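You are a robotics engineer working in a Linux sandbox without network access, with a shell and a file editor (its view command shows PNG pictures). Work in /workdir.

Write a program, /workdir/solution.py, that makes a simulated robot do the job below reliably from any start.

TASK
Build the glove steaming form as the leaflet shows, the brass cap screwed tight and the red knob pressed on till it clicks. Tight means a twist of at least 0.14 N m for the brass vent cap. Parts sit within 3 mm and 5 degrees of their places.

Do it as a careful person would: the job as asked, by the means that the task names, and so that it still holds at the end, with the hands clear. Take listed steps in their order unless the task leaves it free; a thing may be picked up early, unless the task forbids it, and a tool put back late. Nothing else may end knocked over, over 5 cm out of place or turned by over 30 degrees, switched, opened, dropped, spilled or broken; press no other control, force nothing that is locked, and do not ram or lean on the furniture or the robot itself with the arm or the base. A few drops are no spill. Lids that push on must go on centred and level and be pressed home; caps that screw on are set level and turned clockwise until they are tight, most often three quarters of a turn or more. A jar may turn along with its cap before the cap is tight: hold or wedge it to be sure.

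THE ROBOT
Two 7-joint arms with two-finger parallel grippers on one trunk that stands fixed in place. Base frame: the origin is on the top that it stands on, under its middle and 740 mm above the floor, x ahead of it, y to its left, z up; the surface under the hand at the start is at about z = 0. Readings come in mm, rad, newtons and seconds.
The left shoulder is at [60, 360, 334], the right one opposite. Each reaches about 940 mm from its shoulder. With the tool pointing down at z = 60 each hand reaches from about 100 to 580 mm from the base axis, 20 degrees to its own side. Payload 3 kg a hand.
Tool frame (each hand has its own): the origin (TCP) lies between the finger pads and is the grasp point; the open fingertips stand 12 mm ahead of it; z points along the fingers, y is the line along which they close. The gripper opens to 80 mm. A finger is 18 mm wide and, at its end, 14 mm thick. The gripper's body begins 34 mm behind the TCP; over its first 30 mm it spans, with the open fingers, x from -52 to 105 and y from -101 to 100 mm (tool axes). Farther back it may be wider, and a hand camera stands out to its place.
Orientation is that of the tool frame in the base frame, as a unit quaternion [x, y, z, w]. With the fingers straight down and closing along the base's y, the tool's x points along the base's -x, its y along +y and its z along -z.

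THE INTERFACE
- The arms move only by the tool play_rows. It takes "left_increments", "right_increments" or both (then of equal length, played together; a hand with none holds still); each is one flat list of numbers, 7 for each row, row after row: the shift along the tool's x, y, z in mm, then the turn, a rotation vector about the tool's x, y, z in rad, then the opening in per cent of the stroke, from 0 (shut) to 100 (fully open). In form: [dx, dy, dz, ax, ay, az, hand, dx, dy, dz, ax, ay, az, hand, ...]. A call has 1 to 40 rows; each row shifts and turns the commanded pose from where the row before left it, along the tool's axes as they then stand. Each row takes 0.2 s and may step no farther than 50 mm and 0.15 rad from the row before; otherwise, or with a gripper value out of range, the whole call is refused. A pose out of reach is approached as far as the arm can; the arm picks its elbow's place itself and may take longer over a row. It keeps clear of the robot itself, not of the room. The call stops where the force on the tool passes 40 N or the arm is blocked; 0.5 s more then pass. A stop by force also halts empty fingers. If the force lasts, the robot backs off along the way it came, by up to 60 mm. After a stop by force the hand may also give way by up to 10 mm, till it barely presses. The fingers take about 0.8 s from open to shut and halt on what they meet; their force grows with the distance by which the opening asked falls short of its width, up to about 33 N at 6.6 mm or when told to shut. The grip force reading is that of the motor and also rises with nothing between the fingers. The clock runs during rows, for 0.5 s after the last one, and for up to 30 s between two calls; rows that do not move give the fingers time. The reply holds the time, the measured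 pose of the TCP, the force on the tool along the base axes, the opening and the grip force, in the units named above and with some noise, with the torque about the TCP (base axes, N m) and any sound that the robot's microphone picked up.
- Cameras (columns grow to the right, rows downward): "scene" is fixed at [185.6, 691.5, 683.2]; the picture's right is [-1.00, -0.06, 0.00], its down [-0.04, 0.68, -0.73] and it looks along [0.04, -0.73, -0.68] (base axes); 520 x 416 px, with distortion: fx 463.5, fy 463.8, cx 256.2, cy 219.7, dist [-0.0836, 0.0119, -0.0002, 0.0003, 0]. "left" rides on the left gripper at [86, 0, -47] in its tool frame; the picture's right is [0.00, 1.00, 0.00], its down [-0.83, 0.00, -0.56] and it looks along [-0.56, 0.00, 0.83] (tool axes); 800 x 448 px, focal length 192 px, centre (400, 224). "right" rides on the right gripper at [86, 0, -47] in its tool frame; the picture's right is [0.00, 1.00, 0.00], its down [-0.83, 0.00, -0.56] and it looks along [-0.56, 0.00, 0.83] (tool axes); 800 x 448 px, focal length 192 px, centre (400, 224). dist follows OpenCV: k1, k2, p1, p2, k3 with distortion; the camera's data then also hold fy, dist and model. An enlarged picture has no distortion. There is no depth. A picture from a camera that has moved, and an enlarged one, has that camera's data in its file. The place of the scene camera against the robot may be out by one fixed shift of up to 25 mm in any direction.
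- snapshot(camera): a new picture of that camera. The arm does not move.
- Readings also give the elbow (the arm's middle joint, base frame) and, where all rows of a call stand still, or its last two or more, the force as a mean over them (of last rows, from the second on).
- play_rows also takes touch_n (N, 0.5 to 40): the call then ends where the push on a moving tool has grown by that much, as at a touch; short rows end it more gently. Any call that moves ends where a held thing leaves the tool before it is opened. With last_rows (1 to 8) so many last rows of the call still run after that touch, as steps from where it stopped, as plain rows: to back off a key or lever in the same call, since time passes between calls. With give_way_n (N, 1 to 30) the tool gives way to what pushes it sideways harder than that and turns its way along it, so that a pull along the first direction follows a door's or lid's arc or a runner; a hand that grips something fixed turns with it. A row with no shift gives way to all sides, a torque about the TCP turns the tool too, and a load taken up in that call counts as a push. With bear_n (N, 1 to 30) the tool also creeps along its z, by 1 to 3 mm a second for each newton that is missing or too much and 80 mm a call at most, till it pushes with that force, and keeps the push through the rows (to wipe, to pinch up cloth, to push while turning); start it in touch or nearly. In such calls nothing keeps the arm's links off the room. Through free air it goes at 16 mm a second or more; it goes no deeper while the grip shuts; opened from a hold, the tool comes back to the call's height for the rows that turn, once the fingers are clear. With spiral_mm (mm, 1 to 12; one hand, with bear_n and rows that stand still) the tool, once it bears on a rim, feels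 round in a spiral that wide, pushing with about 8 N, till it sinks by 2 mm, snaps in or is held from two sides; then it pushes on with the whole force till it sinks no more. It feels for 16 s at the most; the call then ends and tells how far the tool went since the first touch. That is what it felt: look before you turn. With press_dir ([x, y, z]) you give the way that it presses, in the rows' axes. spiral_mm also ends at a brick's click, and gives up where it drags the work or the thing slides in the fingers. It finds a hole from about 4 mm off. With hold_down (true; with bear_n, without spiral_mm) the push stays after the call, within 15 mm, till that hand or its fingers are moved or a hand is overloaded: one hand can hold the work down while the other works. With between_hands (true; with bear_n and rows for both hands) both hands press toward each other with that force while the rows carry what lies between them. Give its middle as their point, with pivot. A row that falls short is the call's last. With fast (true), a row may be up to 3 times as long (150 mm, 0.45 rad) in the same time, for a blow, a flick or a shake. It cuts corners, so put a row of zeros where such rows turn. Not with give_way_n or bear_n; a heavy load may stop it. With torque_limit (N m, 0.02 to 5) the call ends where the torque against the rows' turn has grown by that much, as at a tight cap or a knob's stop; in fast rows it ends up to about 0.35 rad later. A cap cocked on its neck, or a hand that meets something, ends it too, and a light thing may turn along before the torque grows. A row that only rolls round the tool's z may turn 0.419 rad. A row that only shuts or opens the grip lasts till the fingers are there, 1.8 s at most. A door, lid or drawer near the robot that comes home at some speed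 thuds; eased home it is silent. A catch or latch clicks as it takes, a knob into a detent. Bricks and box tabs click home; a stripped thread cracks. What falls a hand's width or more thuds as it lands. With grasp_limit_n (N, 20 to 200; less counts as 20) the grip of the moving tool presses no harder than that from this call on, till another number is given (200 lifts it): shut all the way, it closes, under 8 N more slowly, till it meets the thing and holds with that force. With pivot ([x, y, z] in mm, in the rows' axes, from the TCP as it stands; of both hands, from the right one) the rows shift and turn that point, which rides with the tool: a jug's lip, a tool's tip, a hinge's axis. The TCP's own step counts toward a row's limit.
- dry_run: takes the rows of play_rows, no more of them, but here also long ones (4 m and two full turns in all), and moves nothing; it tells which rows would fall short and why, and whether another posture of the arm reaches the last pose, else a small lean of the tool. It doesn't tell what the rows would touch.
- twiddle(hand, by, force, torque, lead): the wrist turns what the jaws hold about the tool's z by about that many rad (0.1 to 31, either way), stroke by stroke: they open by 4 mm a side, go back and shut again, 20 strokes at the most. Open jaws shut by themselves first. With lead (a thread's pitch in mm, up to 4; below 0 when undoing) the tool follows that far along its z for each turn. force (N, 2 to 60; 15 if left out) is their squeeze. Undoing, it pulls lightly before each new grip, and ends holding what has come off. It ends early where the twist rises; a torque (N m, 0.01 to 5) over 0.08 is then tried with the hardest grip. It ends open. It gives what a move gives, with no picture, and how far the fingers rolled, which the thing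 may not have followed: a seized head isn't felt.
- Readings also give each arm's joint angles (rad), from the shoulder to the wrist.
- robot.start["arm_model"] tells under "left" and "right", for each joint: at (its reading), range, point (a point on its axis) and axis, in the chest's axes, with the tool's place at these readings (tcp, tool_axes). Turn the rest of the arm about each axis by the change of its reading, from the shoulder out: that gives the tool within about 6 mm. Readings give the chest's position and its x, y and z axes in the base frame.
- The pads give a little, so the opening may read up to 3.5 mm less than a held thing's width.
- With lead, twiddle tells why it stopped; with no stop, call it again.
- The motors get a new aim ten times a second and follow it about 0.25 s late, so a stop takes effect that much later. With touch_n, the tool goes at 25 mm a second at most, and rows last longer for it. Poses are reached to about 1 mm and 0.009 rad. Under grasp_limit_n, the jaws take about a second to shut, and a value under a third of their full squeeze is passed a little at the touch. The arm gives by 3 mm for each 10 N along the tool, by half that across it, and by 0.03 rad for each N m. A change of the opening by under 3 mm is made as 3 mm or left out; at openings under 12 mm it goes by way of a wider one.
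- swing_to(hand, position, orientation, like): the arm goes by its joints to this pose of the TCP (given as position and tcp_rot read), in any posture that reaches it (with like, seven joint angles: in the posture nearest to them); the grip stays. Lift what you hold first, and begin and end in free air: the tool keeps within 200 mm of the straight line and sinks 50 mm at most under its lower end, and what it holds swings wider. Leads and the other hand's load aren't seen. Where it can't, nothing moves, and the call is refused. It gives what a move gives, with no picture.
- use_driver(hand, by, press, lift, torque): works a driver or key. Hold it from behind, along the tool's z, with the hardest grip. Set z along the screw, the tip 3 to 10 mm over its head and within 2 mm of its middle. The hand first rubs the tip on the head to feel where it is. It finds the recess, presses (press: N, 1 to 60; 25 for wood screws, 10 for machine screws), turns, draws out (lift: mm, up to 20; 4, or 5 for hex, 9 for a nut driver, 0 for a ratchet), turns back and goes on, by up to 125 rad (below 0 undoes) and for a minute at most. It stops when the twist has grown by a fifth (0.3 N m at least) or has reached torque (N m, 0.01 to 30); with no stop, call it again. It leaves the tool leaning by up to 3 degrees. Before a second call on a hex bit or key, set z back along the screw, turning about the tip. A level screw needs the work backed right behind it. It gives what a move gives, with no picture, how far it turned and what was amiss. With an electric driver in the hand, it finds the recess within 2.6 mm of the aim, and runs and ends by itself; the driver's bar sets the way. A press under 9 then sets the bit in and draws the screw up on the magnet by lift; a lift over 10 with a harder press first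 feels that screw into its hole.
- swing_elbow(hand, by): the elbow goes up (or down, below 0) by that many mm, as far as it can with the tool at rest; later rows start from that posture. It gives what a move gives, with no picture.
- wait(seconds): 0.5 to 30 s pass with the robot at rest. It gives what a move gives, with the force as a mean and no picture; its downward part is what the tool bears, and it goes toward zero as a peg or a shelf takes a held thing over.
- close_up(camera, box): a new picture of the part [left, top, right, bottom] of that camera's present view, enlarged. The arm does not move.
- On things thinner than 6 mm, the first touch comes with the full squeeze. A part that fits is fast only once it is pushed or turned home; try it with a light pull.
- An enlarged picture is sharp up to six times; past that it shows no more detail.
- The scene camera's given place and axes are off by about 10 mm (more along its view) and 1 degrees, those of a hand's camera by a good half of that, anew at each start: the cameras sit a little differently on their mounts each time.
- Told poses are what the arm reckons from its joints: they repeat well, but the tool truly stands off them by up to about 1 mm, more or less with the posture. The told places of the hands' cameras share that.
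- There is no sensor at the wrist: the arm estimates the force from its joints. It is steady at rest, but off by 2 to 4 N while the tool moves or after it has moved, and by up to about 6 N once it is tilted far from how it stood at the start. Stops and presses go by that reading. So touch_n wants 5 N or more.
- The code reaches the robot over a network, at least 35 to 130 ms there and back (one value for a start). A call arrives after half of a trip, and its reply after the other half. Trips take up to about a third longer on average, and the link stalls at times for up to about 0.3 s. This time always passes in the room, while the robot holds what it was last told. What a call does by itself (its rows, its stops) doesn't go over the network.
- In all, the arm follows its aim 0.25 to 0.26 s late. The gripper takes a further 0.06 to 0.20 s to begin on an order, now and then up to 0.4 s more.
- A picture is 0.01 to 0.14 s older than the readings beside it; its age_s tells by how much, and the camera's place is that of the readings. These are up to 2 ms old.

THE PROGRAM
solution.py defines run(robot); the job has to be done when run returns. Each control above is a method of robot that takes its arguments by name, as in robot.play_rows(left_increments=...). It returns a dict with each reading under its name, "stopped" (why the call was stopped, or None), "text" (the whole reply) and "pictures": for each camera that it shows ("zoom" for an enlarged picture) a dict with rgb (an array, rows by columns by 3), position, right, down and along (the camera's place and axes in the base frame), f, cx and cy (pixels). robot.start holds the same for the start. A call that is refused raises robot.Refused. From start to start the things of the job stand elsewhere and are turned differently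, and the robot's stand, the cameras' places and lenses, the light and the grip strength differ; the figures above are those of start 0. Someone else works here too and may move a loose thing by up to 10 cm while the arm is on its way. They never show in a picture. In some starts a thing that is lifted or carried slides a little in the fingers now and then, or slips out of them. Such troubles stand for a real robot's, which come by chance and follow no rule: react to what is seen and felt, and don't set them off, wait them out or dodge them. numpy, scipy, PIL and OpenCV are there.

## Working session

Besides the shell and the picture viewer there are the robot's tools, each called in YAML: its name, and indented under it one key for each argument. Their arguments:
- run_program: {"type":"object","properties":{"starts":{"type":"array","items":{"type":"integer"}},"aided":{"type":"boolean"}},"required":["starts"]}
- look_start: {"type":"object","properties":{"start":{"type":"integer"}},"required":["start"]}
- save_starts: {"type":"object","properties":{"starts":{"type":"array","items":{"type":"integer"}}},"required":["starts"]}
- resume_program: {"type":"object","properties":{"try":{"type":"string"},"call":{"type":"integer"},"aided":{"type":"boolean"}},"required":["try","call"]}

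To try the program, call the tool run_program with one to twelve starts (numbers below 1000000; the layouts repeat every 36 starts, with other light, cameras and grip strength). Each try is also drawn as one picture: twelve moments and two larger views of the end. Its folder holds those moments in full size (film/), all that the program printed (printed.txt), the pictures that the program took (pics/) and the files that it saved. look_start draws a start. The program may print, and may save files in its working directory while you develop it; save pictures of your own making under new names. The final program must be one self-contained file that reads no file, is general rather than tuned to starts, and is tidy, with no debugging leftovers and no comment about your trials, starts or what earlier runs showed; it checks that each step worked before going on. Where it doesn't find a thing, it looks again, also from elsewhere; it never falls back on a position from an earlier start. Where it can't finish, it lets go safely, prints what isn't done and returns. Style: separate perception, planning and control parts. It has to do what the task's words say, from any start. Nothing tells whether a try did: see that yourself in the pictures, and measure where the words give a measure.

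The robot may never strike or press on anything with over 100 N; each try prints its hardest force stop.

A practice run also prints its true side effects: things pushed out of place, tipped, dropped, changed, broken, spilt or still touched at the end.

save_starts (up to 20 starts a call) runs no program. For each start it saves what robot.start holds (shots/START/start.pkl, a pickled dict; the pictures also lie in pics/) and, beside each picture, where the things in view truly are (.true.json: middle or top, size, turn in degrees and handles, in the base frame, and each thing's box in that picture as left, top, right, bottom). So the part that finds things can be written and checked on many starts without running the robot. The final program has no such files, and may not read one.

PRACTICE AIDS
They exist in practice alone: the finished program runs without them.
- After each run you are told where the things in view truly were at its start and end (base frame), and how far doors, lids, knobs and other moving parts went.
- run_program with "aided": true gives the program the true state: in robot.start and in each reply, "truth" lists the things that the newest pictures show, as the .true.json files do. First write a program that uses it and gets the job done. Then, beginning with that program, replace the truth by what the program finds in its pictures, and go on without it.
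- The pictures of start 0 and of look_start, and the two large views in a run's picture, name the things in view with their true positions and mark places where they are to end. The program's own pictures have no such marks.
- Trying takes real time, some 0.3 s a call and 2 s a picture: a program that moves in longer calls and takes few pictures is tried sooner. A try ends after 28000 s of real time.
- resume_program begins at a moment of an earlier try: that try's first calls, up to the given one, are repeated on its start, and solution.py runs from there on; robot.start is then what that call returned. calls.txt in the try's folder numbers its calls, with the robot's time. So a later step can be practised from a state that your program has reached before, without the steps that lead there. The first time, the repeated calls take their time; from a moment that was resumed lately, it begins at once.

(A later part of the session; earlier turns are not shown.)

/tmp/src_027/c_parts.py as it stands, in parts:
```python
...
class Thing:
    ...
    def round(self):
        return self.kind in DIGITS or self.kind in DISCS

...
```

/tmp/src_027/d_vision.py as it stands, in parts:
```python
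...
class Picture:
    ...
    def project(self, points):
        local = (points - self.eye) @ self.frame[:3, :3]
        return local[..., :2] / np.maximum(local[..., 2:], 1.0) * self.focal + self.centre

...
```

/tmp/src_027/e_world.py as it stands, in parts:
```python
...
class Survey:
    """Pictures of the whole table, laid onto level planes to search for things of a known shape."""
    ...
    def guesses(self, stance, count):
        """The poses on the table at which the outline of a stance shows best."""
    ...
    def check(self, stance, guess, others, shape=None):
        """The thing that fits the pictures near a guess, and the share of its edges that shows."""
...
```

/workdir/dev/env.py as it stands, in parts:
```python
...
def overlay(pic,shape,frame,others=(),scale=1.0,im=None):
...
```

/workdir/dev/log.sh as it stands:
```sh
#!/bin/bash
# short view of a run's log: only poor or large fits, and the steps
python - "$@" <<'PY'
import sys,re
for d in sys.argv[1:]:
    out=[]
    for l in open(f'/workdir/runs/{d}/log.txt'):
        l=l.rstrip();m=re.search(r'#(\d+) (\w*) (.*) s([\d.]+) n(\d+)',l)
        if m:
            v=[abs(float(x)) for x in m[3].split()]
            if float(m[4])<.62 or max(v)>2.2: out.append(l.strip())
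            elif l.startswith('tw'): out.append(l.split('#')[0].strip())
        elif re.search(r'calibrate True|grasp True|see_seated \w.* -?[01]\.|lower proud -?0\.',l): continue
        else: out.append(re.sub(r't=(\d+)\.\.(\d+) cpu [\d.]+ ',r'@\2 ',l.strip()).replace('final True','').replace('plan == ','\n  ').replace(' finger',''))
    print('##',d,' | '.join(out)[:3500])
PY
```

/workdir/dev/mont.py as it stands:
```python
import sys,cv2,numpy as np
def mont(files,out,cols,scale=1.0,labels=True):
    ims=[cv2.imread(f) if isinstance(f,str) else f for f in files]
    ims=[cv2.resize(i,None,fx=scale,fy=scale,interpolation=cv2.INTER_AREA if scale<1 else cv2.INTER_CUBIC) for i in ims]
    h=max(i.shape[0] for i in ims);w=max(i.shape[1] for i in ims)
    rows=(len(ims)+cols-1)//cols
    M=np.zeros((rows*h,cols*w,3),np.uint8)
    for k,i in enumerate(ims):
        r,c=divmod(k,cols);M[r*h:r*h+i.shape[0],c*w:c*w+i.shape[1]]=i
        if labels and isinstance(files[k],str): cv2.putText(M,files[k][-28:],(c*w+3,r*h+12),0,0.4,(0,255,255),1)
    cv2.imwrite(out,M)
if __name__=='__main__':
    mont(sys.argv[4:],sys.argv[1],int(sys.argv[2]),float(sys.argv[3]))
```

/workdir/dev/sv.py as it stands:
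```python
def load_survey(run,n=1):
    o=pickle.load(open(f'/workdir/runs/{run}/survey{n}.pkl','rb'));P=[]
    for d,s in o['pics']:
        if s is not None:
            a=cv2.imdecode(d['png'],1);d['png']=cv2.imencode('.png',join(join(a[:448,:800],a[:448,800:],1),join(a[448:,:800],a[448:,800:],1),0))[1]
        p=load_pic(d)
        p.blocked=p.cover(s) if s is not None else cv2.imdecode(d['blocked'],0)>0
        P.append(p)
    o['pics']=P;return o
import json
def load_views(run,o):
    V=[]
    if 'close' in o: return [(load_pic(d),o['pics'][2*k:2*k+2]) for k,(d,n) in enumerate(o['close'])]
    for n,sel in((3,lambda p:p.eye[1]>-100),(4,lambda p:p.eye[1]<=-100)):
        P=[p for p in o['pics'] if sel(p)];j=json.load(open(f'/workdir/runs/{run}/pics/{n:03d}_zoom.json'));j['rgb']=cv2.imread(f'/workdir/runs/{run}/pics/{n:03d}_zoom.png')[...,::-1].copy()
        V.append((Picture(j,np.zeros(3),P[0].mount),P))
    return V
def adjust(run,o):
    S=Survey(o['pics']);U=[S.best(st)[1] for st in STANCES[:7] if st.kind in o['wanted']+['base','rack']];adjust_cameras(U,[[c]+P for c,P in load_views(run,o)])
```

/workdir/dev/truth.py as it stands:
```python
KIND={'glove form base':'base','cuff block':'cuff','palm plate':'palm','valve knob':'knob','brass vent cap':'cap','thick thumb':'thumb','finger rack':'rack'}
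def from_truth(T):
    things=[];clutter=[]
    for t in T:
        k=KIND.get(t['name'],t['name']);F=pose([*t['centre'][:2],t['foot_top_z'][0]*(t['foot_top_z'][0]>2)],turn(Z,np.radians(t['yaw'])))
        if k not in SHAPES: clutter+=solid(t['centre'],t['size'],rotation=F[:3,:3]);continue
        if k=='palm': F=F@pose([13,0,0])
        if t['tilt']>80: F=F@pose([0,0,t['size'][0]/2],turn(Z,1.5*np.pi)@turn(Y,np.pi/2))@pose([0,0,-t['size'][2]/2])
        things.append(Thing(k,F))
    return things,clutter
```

run_program:
  starts: [0,14,15,17,30,35,21,11,18,24,31,16]
  aided: true

```text
start 0: the program ran to its end; ended at 739 s after 455 calls; force stops 1, the hardest at 46 N; side effects: none; picture: runs/027_start0/film.png
truly, at the start (base frame, mm): glove form base middle [295.0, -100.0, 49.0], turned -90.0 degrees; cuff block middle [191.0, 151.0, 23.0], turned -142.0 degrees; palm plate middle [140.0, -7.0, 41.0], turned -130.0 degrees; medium finger middle [347.0, -454.0, 46.0], turned -94.0 degrees; long finger middle [361.0, -274.0, 53.0], turned -94.0 degrees; medium finger middle [354.0, -364.0, 46.0], turned -94.0 degrees; short finger middle [443.0, -549.0, 31.0], turned -54.0 degrees; thick thumb middle [444.0, -173.0, 11.0], turned 97.0 degrees; valve knob middle [229.0, -409.0, 9.0], turned 34.0 degrees; brass vent cap middle [150.0, -432.0, 8.0], turned -171.0 degrees; banded glove pair middle [582.0, -585.0, 30.0], turned -91.0 degrees; banded glove pair middle [590.0, -429.0, 30.0], turned -86.0 degrees; banded glove pair middle [577.0, -578.0, 10.0], turned -97.0 degrees; banded glove pair middle [591.0, -430.0, 10.0], turned -84.0 degrees; leaflet middle [529.0, 196.0, 133.0], turned -102.0 degrees; finger rack middle [354.0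, -364.0, 11.0], turned -94.0 degrees
truly, at the end (base frame, mm): glove form base middle [295.0, -100.0, 49.0], turned -90.0 degrees; cuff block middle [345.0, -100.0, 47.0], turned -90.0 degrees; palm plate middle [345.0, -87.0, 110.0], turned -90.0 degrees; medium finger middle [344.0, -70.0, 175.0], turned -45.0 degrees; long finger middle [345.0, -90.0, 182.0], turned -15.0 degrees; medium finger middle [345.0, -110.0, 175.0], turned -3.0 degrees; short finger middle [344.0, -130.0, 166.0], turned 21.0 degrees; thick thumb middle [345.0, -46.0, 128.0], turned -15.0 degrees; valve knob middle [255.0, -31.0, 41.0], turned 64.0 degrees; brass vent cap middle [254.0, -167.0, 38.0], turned -34.0 degrees
the right hand was stopped: stopped in row 1 (right hand): t / The form is built.

start 14: the program ran to its end; ended at 680 s after 429 calls; force stops 0; side effects: none; picture: runs/027_start14/film.png
truly, at the start (base frame, mm): glove form base middle [348.0, -56.0, 49.0], turned -170.0 degrees; cuff block middle [201.0, 211.0, 23.0], turned 59.0 degrees; palm plate middle [361.0, 264.0, 41.0], turned 84.0 degrees; medium finger middle [316.0, -406.0, 46.0], turned -93.0 degrees; long finger middle [325.0, -227.0, 53.0], turned -93.0 degrees; medium finger middle [321.0, -316.0, 46.0], turned -93.0 degrees; short finger middle [535.0, -200.0, 31.0], turned 50.0 degrees; thick thumb middle [207.0, -383.0, 11.0], turned -30.0 degrees; valve knob middle [418.0, -367.0, 9.0], turned 152.0 degrees; brass vent cap middle [77.0, -180.0, 8.0], turned -172.0 degrees; banded glove pair middle [590.0, -379.0, 30.0], turned -86.0 degrees; banded glove pair middle [582.0, -535.0, 30.0], turned -91.0 degrees; banded glove pair middle [591.0, -380.0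, 10.0], turned -84.0 degrees; banded glove pair middle [577.0, -528.0, 10.0], turned -97.0 degrees; leaflet middle [563.0, 275.0, 133.0], turned -81.0 degrees; finger rack middle [321.0, -316.0, 11.0], turned -93.0 degrees
truly, at the end (base frame, mm): glove form base middle [348.0, -55.0, 49.0], turned -170.0 degrees; cuff block middle [357.0, -104.0, 47.0], turned -170.0 degrees; palm plate middle [370.0, -102.0, 110.0], turned -170.0 degrees; medium finger middle [387.0, -99.0, 175.0], turned -146.0 degrees; long finger middle [367.0, -102.0, 182.0], turned -65.0 degrees; medium finger middle [348.0, -106.0, 175.0], turned -110.0 degrees; short finger middle [328.0, -109.0, 166.0], turned 45.0 degrees; thick thumb middle [411.0, -94.0, 128.0], turned -43.0 degrees; valve knob middle [408.0, -4.0, 41.0], turned -63.0 degrees; brass vent cap middle [274.0, -28.0, 38.0], turned 124.0 degrees
The form is built.

start 15: the program ran to its end; ended at 1321 s after 690 calls; force stops 0; side effects: none; picture: runs/027_start15/film.png
truly, at the start (base frame, mm): glove form base middle [261.0, -157.0, 49.0], turned 16.0 degrees; cuff block middle [161.0, 10.0, 23.0], turned -89.0 degrees; palm plate middle [346.0, 110.0, 41.0], turned -99.0 degrees; medium finger middle [338.0, -476.0, 46.0], turned -62.0 degrees; long finger middle [254.0, -317.0, 53.0], turned -62.0 degrees; medium finger middle [296.0, -396.0, 46.0], turned -62.0 degrees; short finger middle [248.0, -615.0, 31.0], turned -39.0 degrees; thick thumb middle [453.0, -262.0, 11.0], turned -87.0 degrees; valve knob middle [152.0, -582.0, 9.0], turned 28.0 degrees; brass vent cap middle [176.0, -365.0, 8.0], turned 137.0 degrees; leaflet middle [577.0, 158.0, 133.0], turned -91.0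 degrees
truly, at the end (base frame, mm): glove form base middle [261.0, -157.0, 49.0], turned 16.0 degrees; cuff block middle [247.0, -108.0, 47.0], turned 16.0 degrees; palm plate middle [235.0, -112.0, 110.0], turned 16.0 degrees; medium finger middle [257.0, -106.0, 175.0], turned -41.0 degrees; long finger middle [238.0, -111.0, 182.0], turned -91.0 degrees; medium finger middle [219.0, -116.0, 175.0], turned 40.0 degrees; short finger middle [277.0, -100.0, 166.0], turned 66.0 degrees; thick thumb middle [196.0, -123.0, 128.0], turned 106.0 degrees; valve knob middle [206.0, -214.0, 41.0], turned 118.0 degrees; brass vent cap middle [337.0, -177.0, 38.0], turned 52.0 degrees
the knob is not home. / The form is built.

start 17: the program ran to its end; ended at 845 s after 507 calls; force stops 0; side effects: none; picture: runs/027_start17/film.png
truly, at the start (base frame, mm): glove form base middle [127.0, -181.0, 49.0], turned 160.0 degrees; cuff block middle [142.0, -13.0, 23.0], turned 98.0 degrees; palm plate middle [317.0, 31.0, 41.0], turned 179.0 degrees; medium finger middle [348.0, -340.0, 46.0], turned -85.0 degrees; long finger middle [331.0, -161.0, 53.0], turned -85.0 degrees; medium finger middle [339.0, -250.0, 46.0], turned -85.0 degrees; thick thumb middle [339.0, -451.0, 11.0], turned 28.0 degrees; valve knob middle [391.0, -87.0, 9.0], turned -37.0 degrees; brass vent cap middle [444.0, -280.0, 8.0], turned -5.0 degrees; banded glove pair middle [582.0, -485.0, 30.0], turned -91.0 degrees; banded glove pair middle [590.0, -329.0, 30.0], turned -86.0 degrees; banded glove pair middle [577.0, -478.0, 10.0], turned -97.0 degrees; banded glove pair middle [591.0, -330.0, 10.0], turned -84.0 degrees; finger rack middle [339.0, -250.0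, 11.0], turned -85.0 degrees; leaflet middle [545.0, 366.0, 133.0], turned -99.0 degrees
truly, at the end (base frame, mm): glove form base middle [125.0, -170.0, 49.0], turned 158.0 degrees; cuff block middle [107.0, -216.0, 47.0], turned 159.0 degrees; palm plate middle [317.0, 31.0, 41.0], turned 179.0 degrees; medium finger middle [348.0, -340.0, 46.0], turned -85.0 degrees; long finger middle [331.0, -161.0, 53.0], turned -85.0 degrees; medium finger middle [339.0, -250.0, 46.0], turned -85.0 degrees; short finger middle [339.0, -21.0, 31.0], turned 2.0 degrees; thick thumb middle [339.0, -451.0, 11.0], turned 28.0 degrees; valve knob middle [203.0, -157.0, 41.0], turned -133.0 degrees; brass vent cap middle [77.0, -107.0, 38.0], turned 153.0 degrees
the cap is not where it was. / the base does not slide. / no hand can get at the palm. / no hand can get at the palm. / no hand can get at the palm. / no hand can get at the palm. / no hand can get at the palm. / no hand can get at the palm. / no hand can get at the palm. / no hand can get at the palm. / no hand can get at the palm. / Stopped: no hand can get at the palm. Not done: palm, thumb, short finger, medium finger, medium finger, long finger.

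start 30: the program ran to its end; ended at 726 s after 476 calls; force stops 0; side effects: none; picture: runs/027_start30/film.png
truly, at the start (base frame, mm): glove form base middle [183.0, 8.0, 49.0], turned 17.0 degrees; cuff block middle [358.0, 44.0, 23.0], turned -125.0 degrees; palm plate middle [216.0, 217.0, 41.0], turned -51.0 degrees; medium finger middle [310.0, -431.0, 46.0], turned -91.0 degrees; long finger middle [313.0, -251.0, 53.0], turned -91.0 degrees; medium finger middle [312.0, -341.0, 46.0], turned -91.0 degrees; thick thumb middle [160.0, -267.0, 11.0], turned 94.0 degrees; valve knob middle [477.0, -250.0, 9.0], turned 70.0 degrees; brass vent cap middle [248.0, -161.0, 8.0], turned 100.0 degrees; banded glove pair middle [540.0, -379.0, 30.0], turned -86.0 degrees; banded glove pair middle [541.0, -381.0, 10.0], turned -84.0 degrees; leaflet middle [530.0, 269.0, 133.0], turned -88.0 degrees; banded glove pair middle [532.0, -536.0, 30.0], turned -91.0 degrees; finger rack middle [312.0, -341.0, 11.0], turned -91.0 degrees; banded glove pair middle [527.0, -528.0, 10.0], turned -97.0 degrees
truly, at the end (base frame, mm): glove form base middle [182.0, 8.0, 49.0], turned 18.0 degrees; cuff block middle [168.0, 56.0, 47.0], turned 18.0 degrees; palm plate middle [155.0, 52.0, 110.0], turned 18.0 degrees; medium finger middle [138.0, 47.0, 175.0], turned 92.0 degrees; long finger middle [157.0, 53.0, 182.0], turned -86.0 degrees; medium finger middle [177.0, 58.0, 175.0], turned -73.0 degrees; short finger middle [196.0, 65.0, 166.0], turned -116.0 degrees; thick thumb middle [116.0, 39.0, 128.0], turned -174.0 degrees; valve knob middle [130.0, -50.0, 41.0], turned -93.0 degrees; brass vent cap middle [259.0, -9.0, 38.0],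 turned 163.0 degrees
The form is built.

start 35: the program ran to its end; ended at 745 s after 514 calls; force stops 0; side effects: none; picture: runs/027_start35/film.png
truly, at the start (base frame, mm): glove form base middle [318.0, 49.0, 49.0], turned -4.0 degrees; cuff block middle [221.0, 240.0, 23.0], turned -146.0 degrees; palm plate middle [402.0, 228.0, 41.0], turned -50.0 degrees; medium finger middle [357.0, -261.0, 46.0], turned -69.0 degrees; long finger middle [292.0, -93.0, 53.0], turned -69.0 degrees; medium finger middle [325.0, -177.0, 46.0], turned -69.0 degrees; short finger middle [106.0, 103.0, 31.0], turned -177.0 degrees; thick thumb middle [394.0, -219.0, 11.0], turned 41.0 degrees; valve knob middle [145.0, -135.0, 9.0], turned 44.0 degrees; brass vent cap middle [208.0, -259.0, 8.0], turned -121.0 degrees; leaflet middle [590.0, 396.0, 133.0], turned -92.0 degrees; banded glove pair middle [590.0, -279.0, 30.0], turned -86.0 degrees; banded glove pair middle [591.0, -280.0, 10.0], turned -84.0 degrees; finger rack middle [325.0, -177.0, 11.0], turned -69.0 degrees; banded glove pair middle [582.0, -435.0, 30.0], turned -91.0 degrees; banded glove pair middle [577.0, -428.0, 10.0], turned -97.0 degrees
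truly, at the end (base frame, mm): glove form base middle [318.0, 49.0, 49.0], turned -4.0 degrees; cuff block middle [321.0, 99.0, 47.0], turned -4.0 degrees; palm plate middle [310.0, 100.0, 110.0], turned -4.0 degrees; medium finger middle [292.0, 101.0, 175.0], turned -35.0 degrees; long finger middle [312.0, 99.0, 182.0], turned -20.0 degrees; medium finger middle [332.0, 99.0, 175.0], turned 0.0 degrees; short finger middle [352.0, 97.0, 166.0], turned 134.0 degrees; thick thumb middle [269.0, 102.0, 128.0], turned 101.0 degrees; valve knob middle [248.0, 14.0, 41.0], turned 10.0 degrees; brass vent cap middle [383.0, 5.0, 38.0], turned 144.0 degrees
the right hand was stopped: stopped in row 4 (right hand): t / the right arm was stopped: stopped (right hand): the held th / The form is built.

start 21: the program ran to its end; ended at 804 s after 504 calls; force stops 0; side effects: none; picture: runs/027_start21/film.png
truly, at the start (base frame, mm): glove form base middle [332.0, 111.0, 49.0], turned -88.0 degrees; cuff block middle [192.0, 326.0, 23.0], turned 12.0 degrees; palm plate middle [351.0, 318.0, 41.0], turned 123.0 degrees; medium finger middle [345.0, -227.0, 46.0], turned -87.0 degrees; long finger middle [335.0, -47.0, 53.0], turned -87.0 degrees; medium finger middle [340.0, -137.0, 46.0], turned -87.0 degrees; short finger middle [293.0, -357.0, 31.0], turned 87.0 degrees; thick thumb middle [192.0, -34.0, 11.0], turned -64.0 degrees; valve knob middle [155.0, 123.0, 9.0], turned -157.0 degrees; brass vent cap middle [466.0, -41.0, 8.0], turned 123.0 degrees; banded glove pair middle [582.0, -386.0, 30.0], turned -91.0 degrees; banded glove pair middle [577.0, -379.0, 10.0], turned -97.0 degrees; banded glove pair middle [590.0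, -229.0, 30.0], turned -86.0 degrees; banded glove pair middle [591.0, -231.0, 10.0], turned -84.0 degrees; leaflet middle [569.0, 441.0, 133.0], turned -92.0 degrees
truly, at the end (base frame, mm): glove form base middle [332.0, 111.0, 49.0], turned -88.0 degrees; cuff block middle [382.0, 112.0, 47.0], turned -88.0 degrees; palm plate middle [381.0, 124.0, 110.0], turned -89.0 degrees; medium finger middle [382.0, 142.0, 175.0], turned -12.0 degrees; long finger middle [382.0, 121.0, 182.0], turned -15.0 degrees; medium finger middle [382.0, 101.0, 175.0], turned 32.0 degrees; short finger middle [382.0, 82.0, 166.0], turned 133.0 degrees; thick thumb middle [381.0, 166.0, 128.0], turned -14.0 degrees; valve knob middle [289.0, 177.0, 41.0], turned 159.0 degrees; brass vent cap middle [294.0, 41.0, 38.0], turned 125.0 degrees
the short finger is not where it was. / The form is built.

start 11: the program ran to its end; ended at 631 s after 405 calls; force stops 0; side effects: none; picture: runs/027_start11/film.png
truly, at the start (base frame, mm): glove form base middle [275.0, -23.0, 49.0], turned 0.0 degrees; cuff block middle [254.0, 225.0, 23.0], turned -176.0 degrees; palm plate middle [370.0, 256.0, 41.0], turned 96.0 degrees; medium finger middle [392.0, -321.0, 46.0], turned -82.0 degrees; long finger middle [368.0, -143.0, 53.0], turned -82.0 degrees; medium finger middle [380.0, -232.0, 46.0], turned -82.0 degrees; short finger middle [151.0, -163.0, 31.0], turned 156.0 degrees; thick thumb middle [441.0, -181.0, 11.0], turned 18.0 degrees; valve knob middle [191.0, -271.0, 9.0], turned 30.0 degrees; brass vent cap middle [223.0, -188.0, 8.0], turned 36.0 degrees; banded glove pair middle [582.0, -486.0, 30.0], turned -91.0 degrees; banded glove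 pair middle [590.0, -329.0, 30.0], turned -86.0 degrees; banded glove pair middle [577.0, -479.0, 10.0], turned -97.0 degrees; banded glove pair middle [591.0, -331.0, 10.0], turned -84.0 degrees; finger rack middle [380.0, -232.0, 11.0], turned -82.0 degrees; leaflet middle [571.0, 297.0, 133.0], turned -86.0 degrees
truly, at the end (base frame, mm): glove form base middle [275.0, -23.0, 49.0], turned 0.0 degrees; cuff block middle [276.0, 28.0, 47.0], turned 0.0 degrees; palm plate middle [264.0, 27.0, 110.0], turned -1.0 degrees; medium finger middle [246.0, 27.0, 175.0], turned -45.0 degrees; long finger middle [266.0, 27.0, 182.0], turned -16.0 degrees; medium finger middle [286.0, 27.0, 175.0], turned 59.0 degrees; short finger middle [306.0, 26.0, 166.0], turned -70.0 degrees; thick thumb middle [223.0, 28.0, 128.0], turned -179.0 degrees; valve knob middle [207.0, -62.0, 41.0], turned -75.0 degrees; brass vent cap middle [343.0, -63.0, 38.0], turned 66.0 degrees
The form is built.

start 18: the program ran to its end; ended at 781 s after 499 calls; force stops 0; side effects: none; picture: runs/027_start18/film.png
truly, at the start (base frame, mm): glove form base middle [231.0, -55.0, 49.0], turned -52.0 degrees; cuff block middle [391.0, 128.0, 23.0], turned -136.0 degrees; palm plate middle [300.0, 192.0, 41.0], turned 117.0 degrees; medium finger middle [350.0, -410.0, 46.0], turned -90.0 degrees; long finger middle [350.0, -230.0, 53.0], turned -90.0 degrees; medium finger middle [350.0, -320.0, 46.0], turned -90.0 degrees; short finger middle [470.0, -177.0, 31.0], turned 170.0 degrees; thick thumb middle [274.0, -225.0, 11.0], turned -176.0 degrees; valve knob middle [398.0, -132.0, 9.0], turned -108.0 degrees; brass vent cap middle [419.0, -424.0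, 8.0], turned 98.0 degrees; leaflet middle [580.0, 252.0, 133.0], turned -92.0 degrees; banded glove pair middle [590.0, -379.0, 30.0], turned -86.0 degrees; banded glove pair middle [591.0, -381.0, 10.0], turned -84.0 degrees; banded glove pair middle [582.0, -536.0, 30.0], turned -91.0 degrees; banded glove pair middle [577.0, -529.0, 10.0], turned -97.0 degrees; finger rack middle [350.0, -320.0, 11.0], turned -90.0 degrees
truly, at the end (base frame, mm): glove form base middle [231.0, -55.0, 49.0], turned -52.0 degrees; cuff block middle [271.0, -24.0, 47.0], turned -52.0 degrees; palm plate middle [263.0, -14.0, 110.0], turned -52.0 degrees; medium finger middle [252.0, 0.0, 175.0], turned 148.0 degrees; long finger middle [264.0, -17.0, 182.0], turned -53.0 degrees; medium finger middle [277.0, -32.0, 175.0], turned 69.0 degrees; short finger middle [289.0, -47.0, 166.0], turned 147.0 degrees; thick thumb middle [237.0, 18.0, 128.0], turned 53.0 degrees; valve knob middle [158.0, -26.0, 41.0], turned -175.0 degrees; brass vent cap middle [241.0, -133.0, 38.0], turned 137.0 degrees
the cap did not go on. / the cap did not go on. / the cap did not go on. / The form is built.

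start 24: the program ran to its end; ended at 581 s after 388 calls; force stops 0; side effects: none; picture: runs/027_start24/film.png
truly, at the start (base frame, mm): glove form base middle [330.0, -19.0, 49.0], turned -45.0 degrees; cuff block middle [150.0, 59.0, 23.0], turned -79.0 degrees; palm plate middle [375.0, 255.0, 41.0], turned -90.0 degrees; medium finger middle [413.0, -370.0, 46.0], turned -62.0 degrees; long finger middle [328.0, -211.0, 53.0], turned -62.0 degrees; medium finger middle [371.0, -291.0, 46.0], turned -62.0 degrees; short finger middle [150.0, -122.0, 31.0], turned 174.0 degrees; thick thumb middle [147.0, -32.0, 11.0], turned 68.0 degrees; valve knob middle [81.0, -156.0, 9.0], turned -79.0 degrees; leaflet middle [594.0, 228.0, 133.0], turned -91.0 degrees; banded glove pair middle [590.0, -329.0, 30.0], turned -86.0 degrees; banded glove pair middle [591.0, -331.0, 10.0], turned -84.0 degrees; banded glove pair middle [582.0, -486.0, 30.0], turned -91.0 degrees; banded glove pair middle [577.0, -479.0, 10.0], turned -97.0 degrees; finger rack middle [371.0, -291.0, 11.0], turned -62.0 degrees
truly, at the end (base frame, mm): glove form base middle [330.0, -19.0, 49.0], turned -45.0 degrees; cuff block middle [150.0, 59.0, 23.0], turned -79.0 degrees; palm plate middle [375.0, 255.0, 41.0], turned -90.0 degrees; medium finger middle [413.0, -370.0, 46.0], turned -62.0 degrees; short finger middle [187.0, -137.0, 9.0], turned 62.0 degrees; thick thumb middle [147.0, -32.0, 11.0], turned 68.0 degrees; valve knob middle [81.0, -156.0, 9.0], turned -79.0 degrees; brass vent cap middle [221.0, 220.0, 8.0], turned 109.0 degrees
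the left arm was stopped: stopped (left hand): the held thin / the cap did not go on. / the cap did not go on. / the cap did not go on. / the cap did not go on. / the cap did not go on. / the cap did not go on. / the cap did not go on. / the cap did not go on. / the cap did not go on. / Stopped: the cap did not go on. Not done: cap, knob, cuff, palm, thumb, short finger, medium finger, medium finger, long finger.

start 31: the program ran to its end; ended at 295 s after 248 calls; force stops 0; side effects: none; picture: runs/027_start31/film.png
truly, at the start (base frame, mm): glove form base middle [417.0, -12.0, 49.0], turned -178.0 degrees; cuff block middle [342.0, 202.0, 23.0], turned -155.0 degrees; palm plate middle [223.0, 178.0, 41.0], turned -112.0 degrees; medium finger middle [353.0, -313.0, 46.0], turned -106.0 degrees; long finger middle [402.0, -140.0, 53.0], turned -106.0 degrees; medium finger middle [378.0, -226.0, 46.0], turned -106.0 degrees; short finger middle [196.0, -182.0, 31.0], turned -50.0 degrees; thick thumb middle [313.0, -427.0, 11.0], turned -114.0 degrees; valve knob middle [261.0, -116.0, 9.0], turned -16.0 degrees; banded glove pair middle [590.0, -329.0, 30.0], turned -86.0 degrees; banded glove pair middle [591.0, -331.0, 10.0], turned -84.0 degrees; leaflet middle [534.0, 376.0, 133.0], turned -88.0 degrees; banded glove pair middle [582.0, -486.0, 30.0], turned -91.0 degrees; finger rack middle [378.0, -226.0, 11.0], turned -106.0 degrees; banded glove pair middle [577.0, -479.0, 10.0], turned -97.0 degrees
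truly, at the end (base frame, mm): glove form base middle [417.0, -12.0, 49.0], turned -178.0 degrees; cuff block middle [342.0, 202.0, 23.0], turned -155.0 degrees; palm plate middle [223.0, 178.0, 41.0], turned -112.0 degrees; medium finger middle [353.0, -313.0, 46.0], turned -106.0 degrees; long finger middle [402.0, -140.0, 53.0], turned -106.0 degrees; medium finger middle [378.0, -226.0, 46.0], turned -106.0 degrees; short finger middle [196.0, -182.0, 31.0], turned -50.0 degrees; thick thumb middle [313.0, -427.0, 11.0], turned -114.0 degrees; valve knob middle [261.0, -116.0, 9.0], turned -16.0 degrees; brass vent cap middle [274.0, 28.0, 8.0], turned -166.0 degrees
the base was not found. / the base was not found. / the base was not found. / the base was not found. / the base was not found. / the base was not found. / the base was not found. / the base was not found. / the base was not found. / the base was not found. / Stopped: the base was not found. Not done: cap, knob, cuff, palm, thumb, short finger, medium finger, medium finger, long finger.

start 16: the program ran to its end; ended at 686 s after 466 calls; force stops 0; side effects: none; picture: runs/027_start16/film.png
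truly, at the start (base frame, mm): glove form base middle [306.0, 33.0, 49.0], turned 87.0 degrees; cuff block middle [103.0, 223.0, 23.0], turned -159.0 degrees; palm plate middle [278.0, 214.0, 41.0], turned 41.0 degrees; medium finger middle [318.0, -368.0, 46.0], turned -93.0 degrees; long finger middle [327.0, -188.0, 53.0], turned -93.0 degrees; medium finger middle [322.0, -278.0, 46.0], turned -93.0 degrees; short finger middle [78.0, -239.0, 31.0], turned 79.0 degrees; thick thumb middle [510.0, -43.0, 11.0], turned 24.0 degrees; valve knob middle [220.0, -359.0, 9.0], turned -104.0 degrees; brass vent cap middle [160.0, -65.0, 8.0], turned -36.0 degrees; banded glove pair middle [582.0, -485.0, 30.0], turned -91.0 degrees; leaflet middle [589.0, 341.0, 133.0], turned -84.0 degrees; banded glove pair middle [577.0, -478.0, 10.0], turned -97.0 degrees; banded glove pair middle [590.0, -329.0, 30.0], turned -86.0 degrees; banded glove pair middle [591.0, -330.0, 10.0], turned -84.0 degrees; finger rack middle [322.0, -278.0, 11.0], turned -93.0 degrees
truly, at the end (base frame, mm): glove form base middle [306.0, 33.0, 49.0], turned 87.0 degrees; cuff block middle [256.0, 36.0, 47.0], turned 88.0 degrees; palm plate middle [255.0, 22.0, 110.0], turned 87.0 degrees; medium finger middle [255.0, 5.0, 175.0], turned 118.0 degrees; long finger middle [256.0, 25.0, 182.0], turned -63.0 degrees; medium finger middle [256.0, 45.0, 175.0], turned -110.0 degrees; short finger middle [258.0, 65.0, 166.0], turned 62.0 degrees; thick thumb middle [254.0, -19.0, 128.0], turned -47.0 degrees; valve knob middle [343.0, -37.0, 41.0], turned -121.0 degrees; brass vent cap middle [349.0, 99.0, 38.0], turned -24.0 degrees
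the cap is not where it was. / The form is built.
```

```bash
cd /workdir
dev/log.sh 027_start17 027_start24 027_start31 | cut -c1-2600
```

```text
## 027_start17 @23 survey | @23 
  cap  left tilt 0 cost 1.9  | #1  0.3 -0.6 0.0 0.0 0.0 0.0 s0.08 n4 | Trying again: the cap is not where it was. | @68 survey | @68 
  cap  left tilt 15 cost 4.3  | #2  0.8 0.2 -0.0 0.0 -0.0 0.0 s0.60 n30 | @123 lower proud 5.0 | tw0.03 | #8 seated -0.3 -0.2 3.3 -0.1 0.1 -0.0 s0.76 n38 | @126 see_seated cap 3.3 | tw0.00     t=395 l [  78. -120.   46.] F=[-0.8, 0.9, -0.8] w=43.3 heard='' the twist at the wrist rose to the torque asked for | tw0.18 @401 screw | @402 
  knob  left tilt 0 cost 0.5  | t=444 l [ 205. -167.   62.] F=[-2.4, 11.4, 30.5] w=0.0 heard='snap' | @446 press 0.0 True | @446 
  cuff  left tilt 45 cost 3.3 final False | @477 set_aside | @477 
  cuff  left tilt 60 cost 5.3  | #27 form -0.0 0.0 0.0 0.0 0.0 0.0 s0.00 n0 | @520 
  base  left tilt -30 cost 7.1 final False | t=545 l [ 121. -198.   89.] F=[4.2, -1.2, -0.6] w=0.0 heard='' stopped in row 11 (left hand): the held thing left the tool; the commanded pose is now the | Trying again: the base does not slide. | @564 survey | @564 plan none | Trying again: no hand can get at the palm. | @592 survey | @592 plan none | Trying again: no hand can get at the palm. | @620 survey | @620 plan none | Trying again: no hand can get at the palm. | SURVEY missing [] ['leaflet e11'] | @650 survey | @650 plan none | Trying again: no hand can get at the palm. | @679 survey | @679 plan none | Trying again: no hand can get at the palm. | @709 survey | @709 plan none | Trying again: no hand can get at the palm. | @738 survey | @738 plan none | Trying again: no hand can get at the palm. | SURVEY missing [] ['leaflet e11'] | @768 survey | @768 plan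 none | Trying again: no hand can get at the palm. | @797 survey | @797 plan none | Trying again: no hand can get at the palm. | @827 survey | @827 plan none | Stopped: no hand can get at the palm. Not done: palm, thumb, short, medium, medium, long.
## 027_start24 @23 survey | @23 
  cap  left tilt 0 cost 1.7  | t=60 l [ 122. -102.  118.] F=[-0.9, -0.2, -0.4] w=0.0 heard='thud' stopped (left hand): the held thing left the tool; the commanded pose is now the measured | Trying again: the left arm was stopped: stopped (left hand): the held thing left the tool; the commanded pose is now the measured one. | tw-0.01   SURVEY missing [] ['cap e6'] | @78 survey | @78 
  cap  left tilt 0 cost 1.7  | @122 lower proud 9.0 | Trying again: the cap did not go on. | @151 lower proud 9.0 | Trying again: the cap did not go on. | @188 survey | @212 lower proud 9.0 | Trying again: the cap did not go on. | @239 lower proud 8.7 | Trying again: the cap did not go on. | tw-0.01 @275 set_aside | @275 
  cap  right tilt 15 cost 2.9  | @314 lower proud 10.3 | Trying again: the cap did not go on. | @347 survey | @372 lower proud 9.8 | Trying again: the cap did not go on. | @399 lower proud 9.8 | Trying again: the cap did not go on. | @427 lower proud 9.6 | Trying again: the cap did not go on. | @459 survey | tw-0.01 @491 set_aside | @491 
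  cap  right tilt 15 cost 2.2  | @514 lower proud 10.1 | Trying again: the cap did not go on. | @542 lower proud 10.2 | Stopped: the cap did not go on. Not done: cap, knob, cuff, palm, thumb, short, medium, medium, long. | @571 lower proud 1.2 | tw0.04 @573 set_aside
## 027_start31 SURVEY missing ['base'] [] | Trying again: the base was not found. | SURVEY missing ['base'] [] | Trying again: the base was not found. | SURVEY missing ['base'] [] | Trying again: the base was not found. | SURVEY missing ['base'] [] | Trying again: the base was not found. | SURVEY missing ['base'] [] | Trying again: the base was not found. | SURVEY missing ['base'] [] | Trying again: the base was not found. | SURVEY missing ['base'] [] | Trying again: the base was not found. | SURVEY missing ['base'] [] | Trying again: the base was not found. | SURVEY missing ['base'] [] | Trying again: the base was not found. | SURVEY missing ['base'] [] | Trying again: the base was not found. | SURVEY missing ['base'] [] | Stopped: the base was not found. Not done: cap, knob, cuff, palm, thumb, short, medium, medium, long.
```

```bash
cd /workdir && export OMP_NUM_THREADS=1 OPENBLAS_NUM_THREADS=1 && head -14 runs/027_start24/log.txt | cut -c1-150; grep -n "" runs/027_start24/calls.txt | sed -n 24,52p | cut -c1-110; cat dev/fits.py; python dev/fits.py 3 0.6 027_start24 1 2 3 5 6 7 8 9 10
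```

```text
t=3..3 cpu 0.5 calibrate True [0.29 2.18 8.16 0.04 0.21 0.45]
t=3..3 cpu 0.8 calibrate True [-0.78  1.59 -7.69  0.43 -0.25 -0.26]
t=3..23 cpu 12.5 survey 
t=23..23 cpu 0.3 plan == cap  left tilt 0 cost 1.7 final True
    #1  1.5 0.8 -0.0 0.0 -0.0 0.0 s0.77 n36
t=23..56 cpu 0.2 grasp True w=27.3
    #2 held -0.3 -0.5 0.4 0.0 -0.3 -0.0 s0.93 n28
    t=60 l [ 122. -102.  118.] F=[-0.9, -0.2, -0.4] w=0.0 heard='thud' stopped (left hand): the held thing left the tool; the commanded pose is now th
Trying again: the left arm was stopped: stopped (left hand): the held thing left the tool; the commanded pose is now the measured one.
tw-0.01   SURVEY missing [] ['cap e6']
t=61..78 cpu 11.9 survey 
t=78..78 cpu 0.3 plan == cap  left tilt 0 cost 1.7 final True
    #3  0.0 0.4 -0.0 -0.0 -0.0 0.0 s0.82 n41
t=78..109 cpu 0.2 grasp True w=27.3
24:24 22.7 s close_up
25:25 22.8 s close_up
26:26 22.9 s close_up
27:27 23.0 s close_up
28:28 36.7 s play_rows
29:29 38.6 s swing_to
30:30 41.4 s swing_to
31:31 43.5 s swing_to
32:32 45.0 s swing_to
33:33 46.9 s swing_to
34:34 47.0 s close_up
35:35 47.1 s dry_run
36:36 48.3 s play_rows
37:37 49.1 s play_rows
38:38 51.8 s play_rows
39:39 52.6 s play_rows
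40:40 53.4 s play_rows
41:41 54.1 s play_rows
42:42 55.6 s play_rows
43:43 57.0 s play_rows
44:44 57.0 s close_up
45:45 58.4 s swing_to
46:46 59.5 s swing_to
47:47 60.7 s play_rows
48:48 64.1 s swing_to
49:49 64.2 s close_up
50:50 64.2 s close_up
51:51 64.3 s close_up
52:52 64.4 s close_up
exec(open('/workdir/dev/env.py').read())
ims=[];run=None
for a in sys.argv[3:]:
    if '_' in a: run=a;continue
    o=load_fit(run,int(a));im=overlay(o['pic'],o['shape'],o['found'],o['others'])
    im=cv2.resize(im,None,fx=float(sys.argv[2]),fy=float(sys.argv[2]),interpolation=cv2.INTER_AREA);cv2.putText(im,f"{run[-7:]} {a} {o['who']} {o['share']:.2f}",(3,14),0,.5,(0,255,255));ims.append(im)
mont(ims,'dev/m.png',int(sys.argv[1]))
```

View /workdir/dev/m.png

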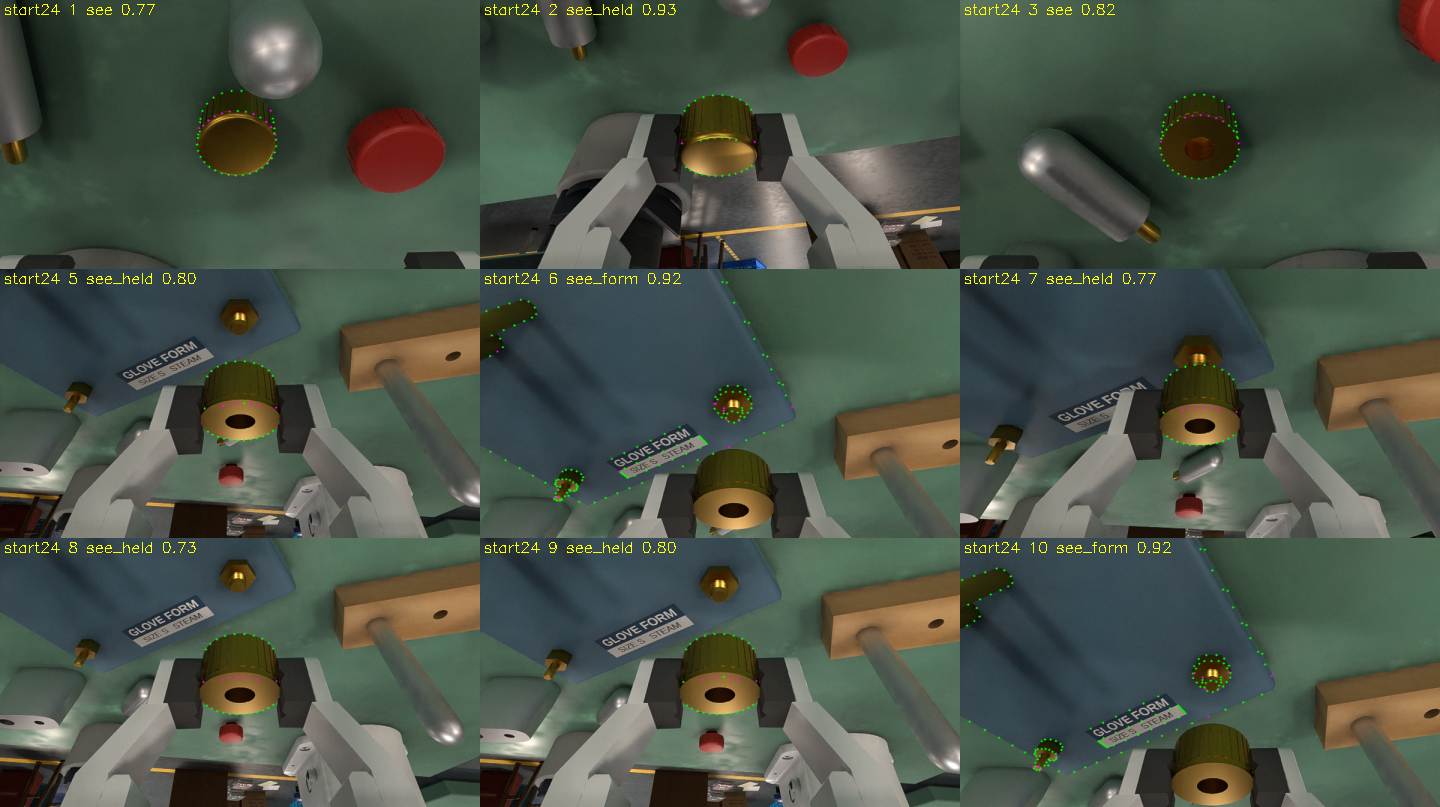

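```bash
cd /workdir && export OMP_NUM_THREADS=1 OPENBLAS_NUM_THREADS=1 && dev/log.sh 027_start35 027_start18 027_start0 027_start15 | sed 's/the commanded pose is now the measured one.//; s/tw-\?0.0[0-9] *//g' | cut -c1-420; python dev/t_up.py 027_start31 027_start31:2
```

```text
## 027_start35 @24 survey | @24 
  cap  left tilt -15 cost 3.1  | @71 lower proud 4.7 | | #7 seated 0.3 0.1 4.2 0.0 0.3 0.0 s0.83 n35 | @74 see_seated cap 4.2 | t=234 l [384.   4.  45.] F=[-0.6, -1.5, -1.9] w=43.2 heard='' the twist at the wrist rose to the torque asked for | tw0.15     t=253 l [383.   5.  45.] F=[0.8, -0.7, -0.3] w=42.5 heard='' the twist at the wrist rose to the torque asked for | tw0.27 @260 screw | @261 
  knob  left tilt 0 cost 1.3  | @287 lower proud 1.3 | t=299 l [248.  13.  62.] F=[-0.1, 6.7, 26.2] w=0.0 heard='snap' | @300 press 0.6 True | @300 
  cuff  right tilt 45 cost 5.5  | #19 held -1.5 -0.0 3.4 -0.0 0.5 0.0 s0.99 n73 | @357 
  palm  right tilt 0 cost 0.2  | @387 
  thumb lying right tilt -60* cost 7.0 final False | @423 set_aside | @423 
  thumb lying right tilt 60 cost 3.0  | t=439 r [333. 282.  78.] F=[-1.9, -2.0, -0.5] w=0.0 heard='' stopped in row 4 (right hand): the held thing left the tool; the commanded pose is now the | Trying again: the right hand was stopped: stopped in row 4 (right hand): the held thing left the tool;  | @459 survey | @459 
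  thumb lying right tilt 60 cost 4.0  | t=500 r [464. 163. 453.] F=[-0.3, -0.6, 0.8] w=0.0 heard='thud, thud' stopped (right hand): the held thing left the tool; the commanded pose is now the measured | Trying again: the right arm was stopped: stopped (right hand): the held thing left the tool;  | t=502 r [464. 164. 448.] F=[1.0, -0.9, 0.7] w=34.1 heard='thud' | @514 survey | @514 
  thumb lying right tilt 90 cost 6.1 final False | @567 set_aside | @567 
  thumb lying right tilt 60 cost 3.0  | @599 
  short  right tilt 0 cost 0.5  | @631 
  medium  left tilt 0 cost 1.8  | #60 held 0.4 0.6 24.8 -0.5 0.1 -0.0 s0.91 n41 | @672 
  medium  left tilt 0 cost 1.6  | @707 
  long  left tilt 45 cost 2.1  | @737 lower proud 1.3 | The form is built.
## 027_start18 SURVEY missing [] ['leaflet e11'] | @23 survey | @23 
  cap  right tilt 0 cost 4.9  | #4 form -2.4 -0.3 -0.0 -0.0 -0.0 -0.1 s0.92 n79 | @76 lower proud 26.3 | Trying again: the cap did not go on. | @111 lower proud 28.7 | Trying again: the cap did not go on. | @146 lower proud 28.3 | Trying again: the cap did not go on. | @180 survey | @209 lower proud 4.7 | | #19 seated 0.2 0.0 4.0 0.1 0.2 0.0 s0.71 n34 | @212 see_seated cap 4.0 | t=418 l [ 240. -134.   46.] F=[-3.1, -
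  knob  left tilt 0 cost 1.1  | t=489 l [159. -28.  63.] F=[-0.2, 5.9, 28.6] w=0.0 heard='snap' | @490 press 0.1 True | @490 
  cuff  left tilt 30 cost 5.0  | @531 
  palm  right tilt 0 cost 1.8  | @572 
  thumb lying right tilt -60 cost 8.3  | @622 
  short  right tilt 0 cost 1.0  | #53 form -1.3 0.0 -0.2 0.0 -0.0 -0.1 s0.60 n133 | @658 
  medium  left tilt 0 cost 1.4  | @703 
  medium  left tilt 30 cost 2.6  | @742 
  long  left tilt 0 cost 1.4  | The form is built.
## 027_start0 @24 survey | @24 
  cap  right tilt 50* cost 9.7  | noreach [ 151.91 -453.88   17.41] [-0.64 -0.    0.77] [-2.11  0.89  1.34  2.84 -1.02  1.72  0.46] right hand would fall short: row 1, 2, 3, 4, 5, 6 (row 1: the arm would meet the robot's body; short by 12.0 mm and 0.052 rad; another posture of the arm reaches the last pose) | @50 grasp False w=80.0 | @50 
  cap  right tilt 50* cost 10.7 final False | noreach [ 152.3  -453.61   19.88] [-0.64 -0.    0.77] [-2.32  1.7   1.31  2.83 -1.31  2.4   0.88] right hand would fall short: row 1, 2 (row 1: the arm would meet the robot's body; short by 8.0 mm and 0.07 rad; another posture of the arm reaches the last pose) | @94 grasp False w=80.0 | @94 
  cap  right tilt 55* cost 12.2 final False | #5 held -4.3 -0.6 6.3 0.1 -15.6 0.1 s0.75 n30 | t=164 r [305. 108.  34.] F=[0.5, 2.6, 4.6] w=27.0 heard='' stopped in row 1 (right hand): the force on the tool passed its limit at 46 N (the reading | Trying again: the right hand was stopped: stopped in row 1 (right hand): the force on the tool passed its limit at 46 N (the readings are from after the stop);  | | t=406 l [
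  knob  right tilt 30 cost 7.2  | @470 lower proud 2.6 | t=486 r [256. -31.  62.] F=[0.9, -7.3, 28.5] w=0.0 heard='snap' | @488 press 0.1 True | @488 
  cuff  right tilt 0 cost 2.7  | @522 lower proud 39.8 | @532 
  palm  right tilt 30 cost 2.1  | @558 lower proud 27.2 | t=563 r [344. -95. 138.] F=[0.6, 1.7, 2.2] w=24.0 heard='' stopped in row 8 (right hand): it sank and bears again, or is held from two sides; the com | @567 see_seated palm -2.1 | @567 
  thumb lying right tilt 60 cost 2.3  | @604 
  short  right tilt 15 cost 1.2  | @637 
  medium  right tilt 52 cost 2.1  | @667 
  medium  right tilt 45 cost 1.8  | @700 
  long  right tilt 45 cost 2.1  | The form is built.
## 027_start15 @24 survey | @24 
  rack  right tilt 45 cost 14.3 final False | @71 drag | @87 survey | @87 
  cap  right tilt 50* cost 11.8 final False | noreach [ 192.67 -350.42   17.41] [-0.45  0.45  0.77] [-1.64 -1.13  1.73  2.89  1.16  1.83 -0.56] right hand would fall short: row 1 (row 1: the arm would meet the robot's body; short by 17.0 mm and 0.035 rad; another posture of the arm reaches the last pose) | @132 grasp False w=79.8 | @132 
  cap  right tilt 50* cost 12.5 final False | noreach [ 192.72 -350.39   19.89] [-0.45  0.45  0.77] [-1.64 -1.13  1.73  2.89  1.16  1.83 -0.56] right hand would fall short: row 1 (row 1: the arm would meet the robot's body; short by 16.0 mm and 0.035 rad; no clear posture reaches the last pose from here; it does with the tool turned by [-0.12 | @168 grasp False w=79.8 | @168 
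  medium  right tilt -52 cost 6.5 final False | @224 set_aside | @224 
  cap  right tilt 50* cost 10.5 final False | noreach [ 192.67 -350.57   17.32] [-0.45  0.45  0.77] [-1.69 -1.18  1.71  2.91  1.1   1.75 -0.34] right hand would fall short: row 1, 2, 3 (row 1: the arm would meet the robot's body; short by 15.0 mm and 0.105 rad; another posture of the arm reaches the last pose) | @266 grasp False w=79.5 | @266 
  cap  right tilt 50* cost 11.6 final False | noreach [ 192.77 -350.64   19.77] [-0.45  0.45  0.77] [-1.68 -1.17  1.71  2.91  1.1   1.75 -0.33] right hand would fall short: row 1, 2, 3 (row 1: the arm would meet the robot's body; short by 15.0 mm and 0.105 rad; another posture of the arm reaches the last pose) | @301 grasp False w=79.5 | @301 
  long  left tilt -60 cost 5.4 final False | @370 set_aside | @370 
  cap  left tilt 55* cost 8.4  | noreach [ 183.6  -385.11   19.51] [-0.55 -0.15  0.82] [0.88 1.2  0.56 1.11 0.45 1.12 1.15] left hand would fall short: row 1 (row 1: the arm would meet the robot's body; short by 5.0 mm and 0.017 rad; another posture of the arm reaches the last pose) | @382 grasp False w=80.1 | @382 
  cap  right tilt 50* cost 10.1  | noreach [ 188.46 -382.09   17.16] [-0.56 -0.32  0.77] [-1.75  1.69  1.31  2.83 -1.39  2.27  0.78] right hand would fall short: row 1, 2 (row 1: the arm would meet the robot's body; short by 16.0 mm and 0.052 rad; another posture of the arm reaches the last pose) | @432 grasp False w=79.5 | @432 
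  cap  right tilt 55* cost 10.7  | noreach [ 188.56 -382.37   19.41] [-0.5  -0.29  0.82] [-1.59  1.21  1.34  2.82 -1.04  1.83  0.58] right hand would fall short: row 1, 2 (row 1: the arm would meet the robot's body; short by 11.0 mm and 0.07 rad; another posture of the arm reaches the last pose) | @468 grasp False w=79.5 | @468 
  cap  left tilt 50* cost 10.9  | noreach [ 188.04 -382.5    17.09] [-0.56 -0.32  0.77] [0.6  1.23 0.9  1.43 0.03 0.68 1.52] left hand would fall short: row 1 (row 1: the arm would meet the robot's body; short by 15.0 mm and 0.035 rad; another posture of the arm reaches the last pose) | @517 grasp False w=80.1 | @517 
  cap  left tilt 50* cost 11.8  | noreach [ 188.   -382.4    19.56] [-0.56 -0.32  0.77] [0.61 1.23 0.9  1.43 0.03 0.68 1.52] left hand would fall short: row 1 (row 1: the arm would meet the robot's body; short by 13.0 mm and 0.035 rad; another posture of the arm reaches the last pose) | @555 grasp False w=80.1 | @555 
  cap  right tilt 50* cost 13.2 final False | noreach [ 188.41 -382.3    19.5 ] [-0.56 -0.32  0.77] [-1.74  1.68  1.34  2.82 -1.39  2.25  0.77] right hand would fall short: row 1, 2 (row 1: the arm would meet the robot's body; short by Traceback (most recent call last):
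  File "/workdir/dev/t_up.py", line 13, in <module>
    c=[x for x in T if x.kind==t.kind];e=min([np.linalg.norm(x.middle-t.middle) for x in c],default=-1)
                               ^^^^^^
AttributeError: 'NoneType' object has no attribute 'kind'
```

```bash
cd /workdir && export OMP_NUM_THREADS=1 OPENBLAS_NUM_THREADS=1 && cat > /tmp/a.py <<'EOF'
exec(open('/workdir/dev/env.py').read());exec(open('/workdir/dev/sv.py').read());exec(open('/workdir/dev/truth.py').read())
ims=[]
for n in (1,2):
    o=load_survey('027_start31',n);T,C=from_truth(o['truth']);b=[t for t in T if t.kind=='base'][0]
    S=Survey(o['pics']);st=STANCES[0]
    for g in S.guesses(st,4): sh,t=S.check(st,g,());print(n,g[:2,3],round(sh,2),t.frame[:2,3],np.degrees(np.arctan2(t.frame[1,0],t.frame[0,0])).round())
    for p in o['pics']:
        im=overlay(p,b.shape,b.frame);c=p.project(b.middle).astype(int)
        if 0<c[0]<1600 and n==1: ims.append(cv2.resize(np.pad(im,((250,250),(250,250),(0,0)))[c[1]:c[1]+500,c[0]:c[0]+500],None,fx=.8,fy=.8,interpolation=cv2.INTER_AREA))
mont(ims,'dev/m.png',4)
EOF
python /tmp/a.py
```

```text
1 [412. -16.] 0.27 [411.71 -15.38] 177.0
1 [408. 100.] 0.15 [407.36 101.21] 7.0
1 [ 320. -168.] 0.13 [ 320.24 -167.12] 166.0
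1 [536. 232.] 0.14 [536.68 230.08] -3.0
2 [412. -16.] 0.32 [412.33 -14.78] 178.0
2 [412.  72.] 0.17 [411.48  72.26] 4.0
2 [ 512. -672.] 0.14 [ 511.86 -672.61] -0.0
2 [ 368. -672.] 0.09 [ 365.96 -674.12] 1.0
```

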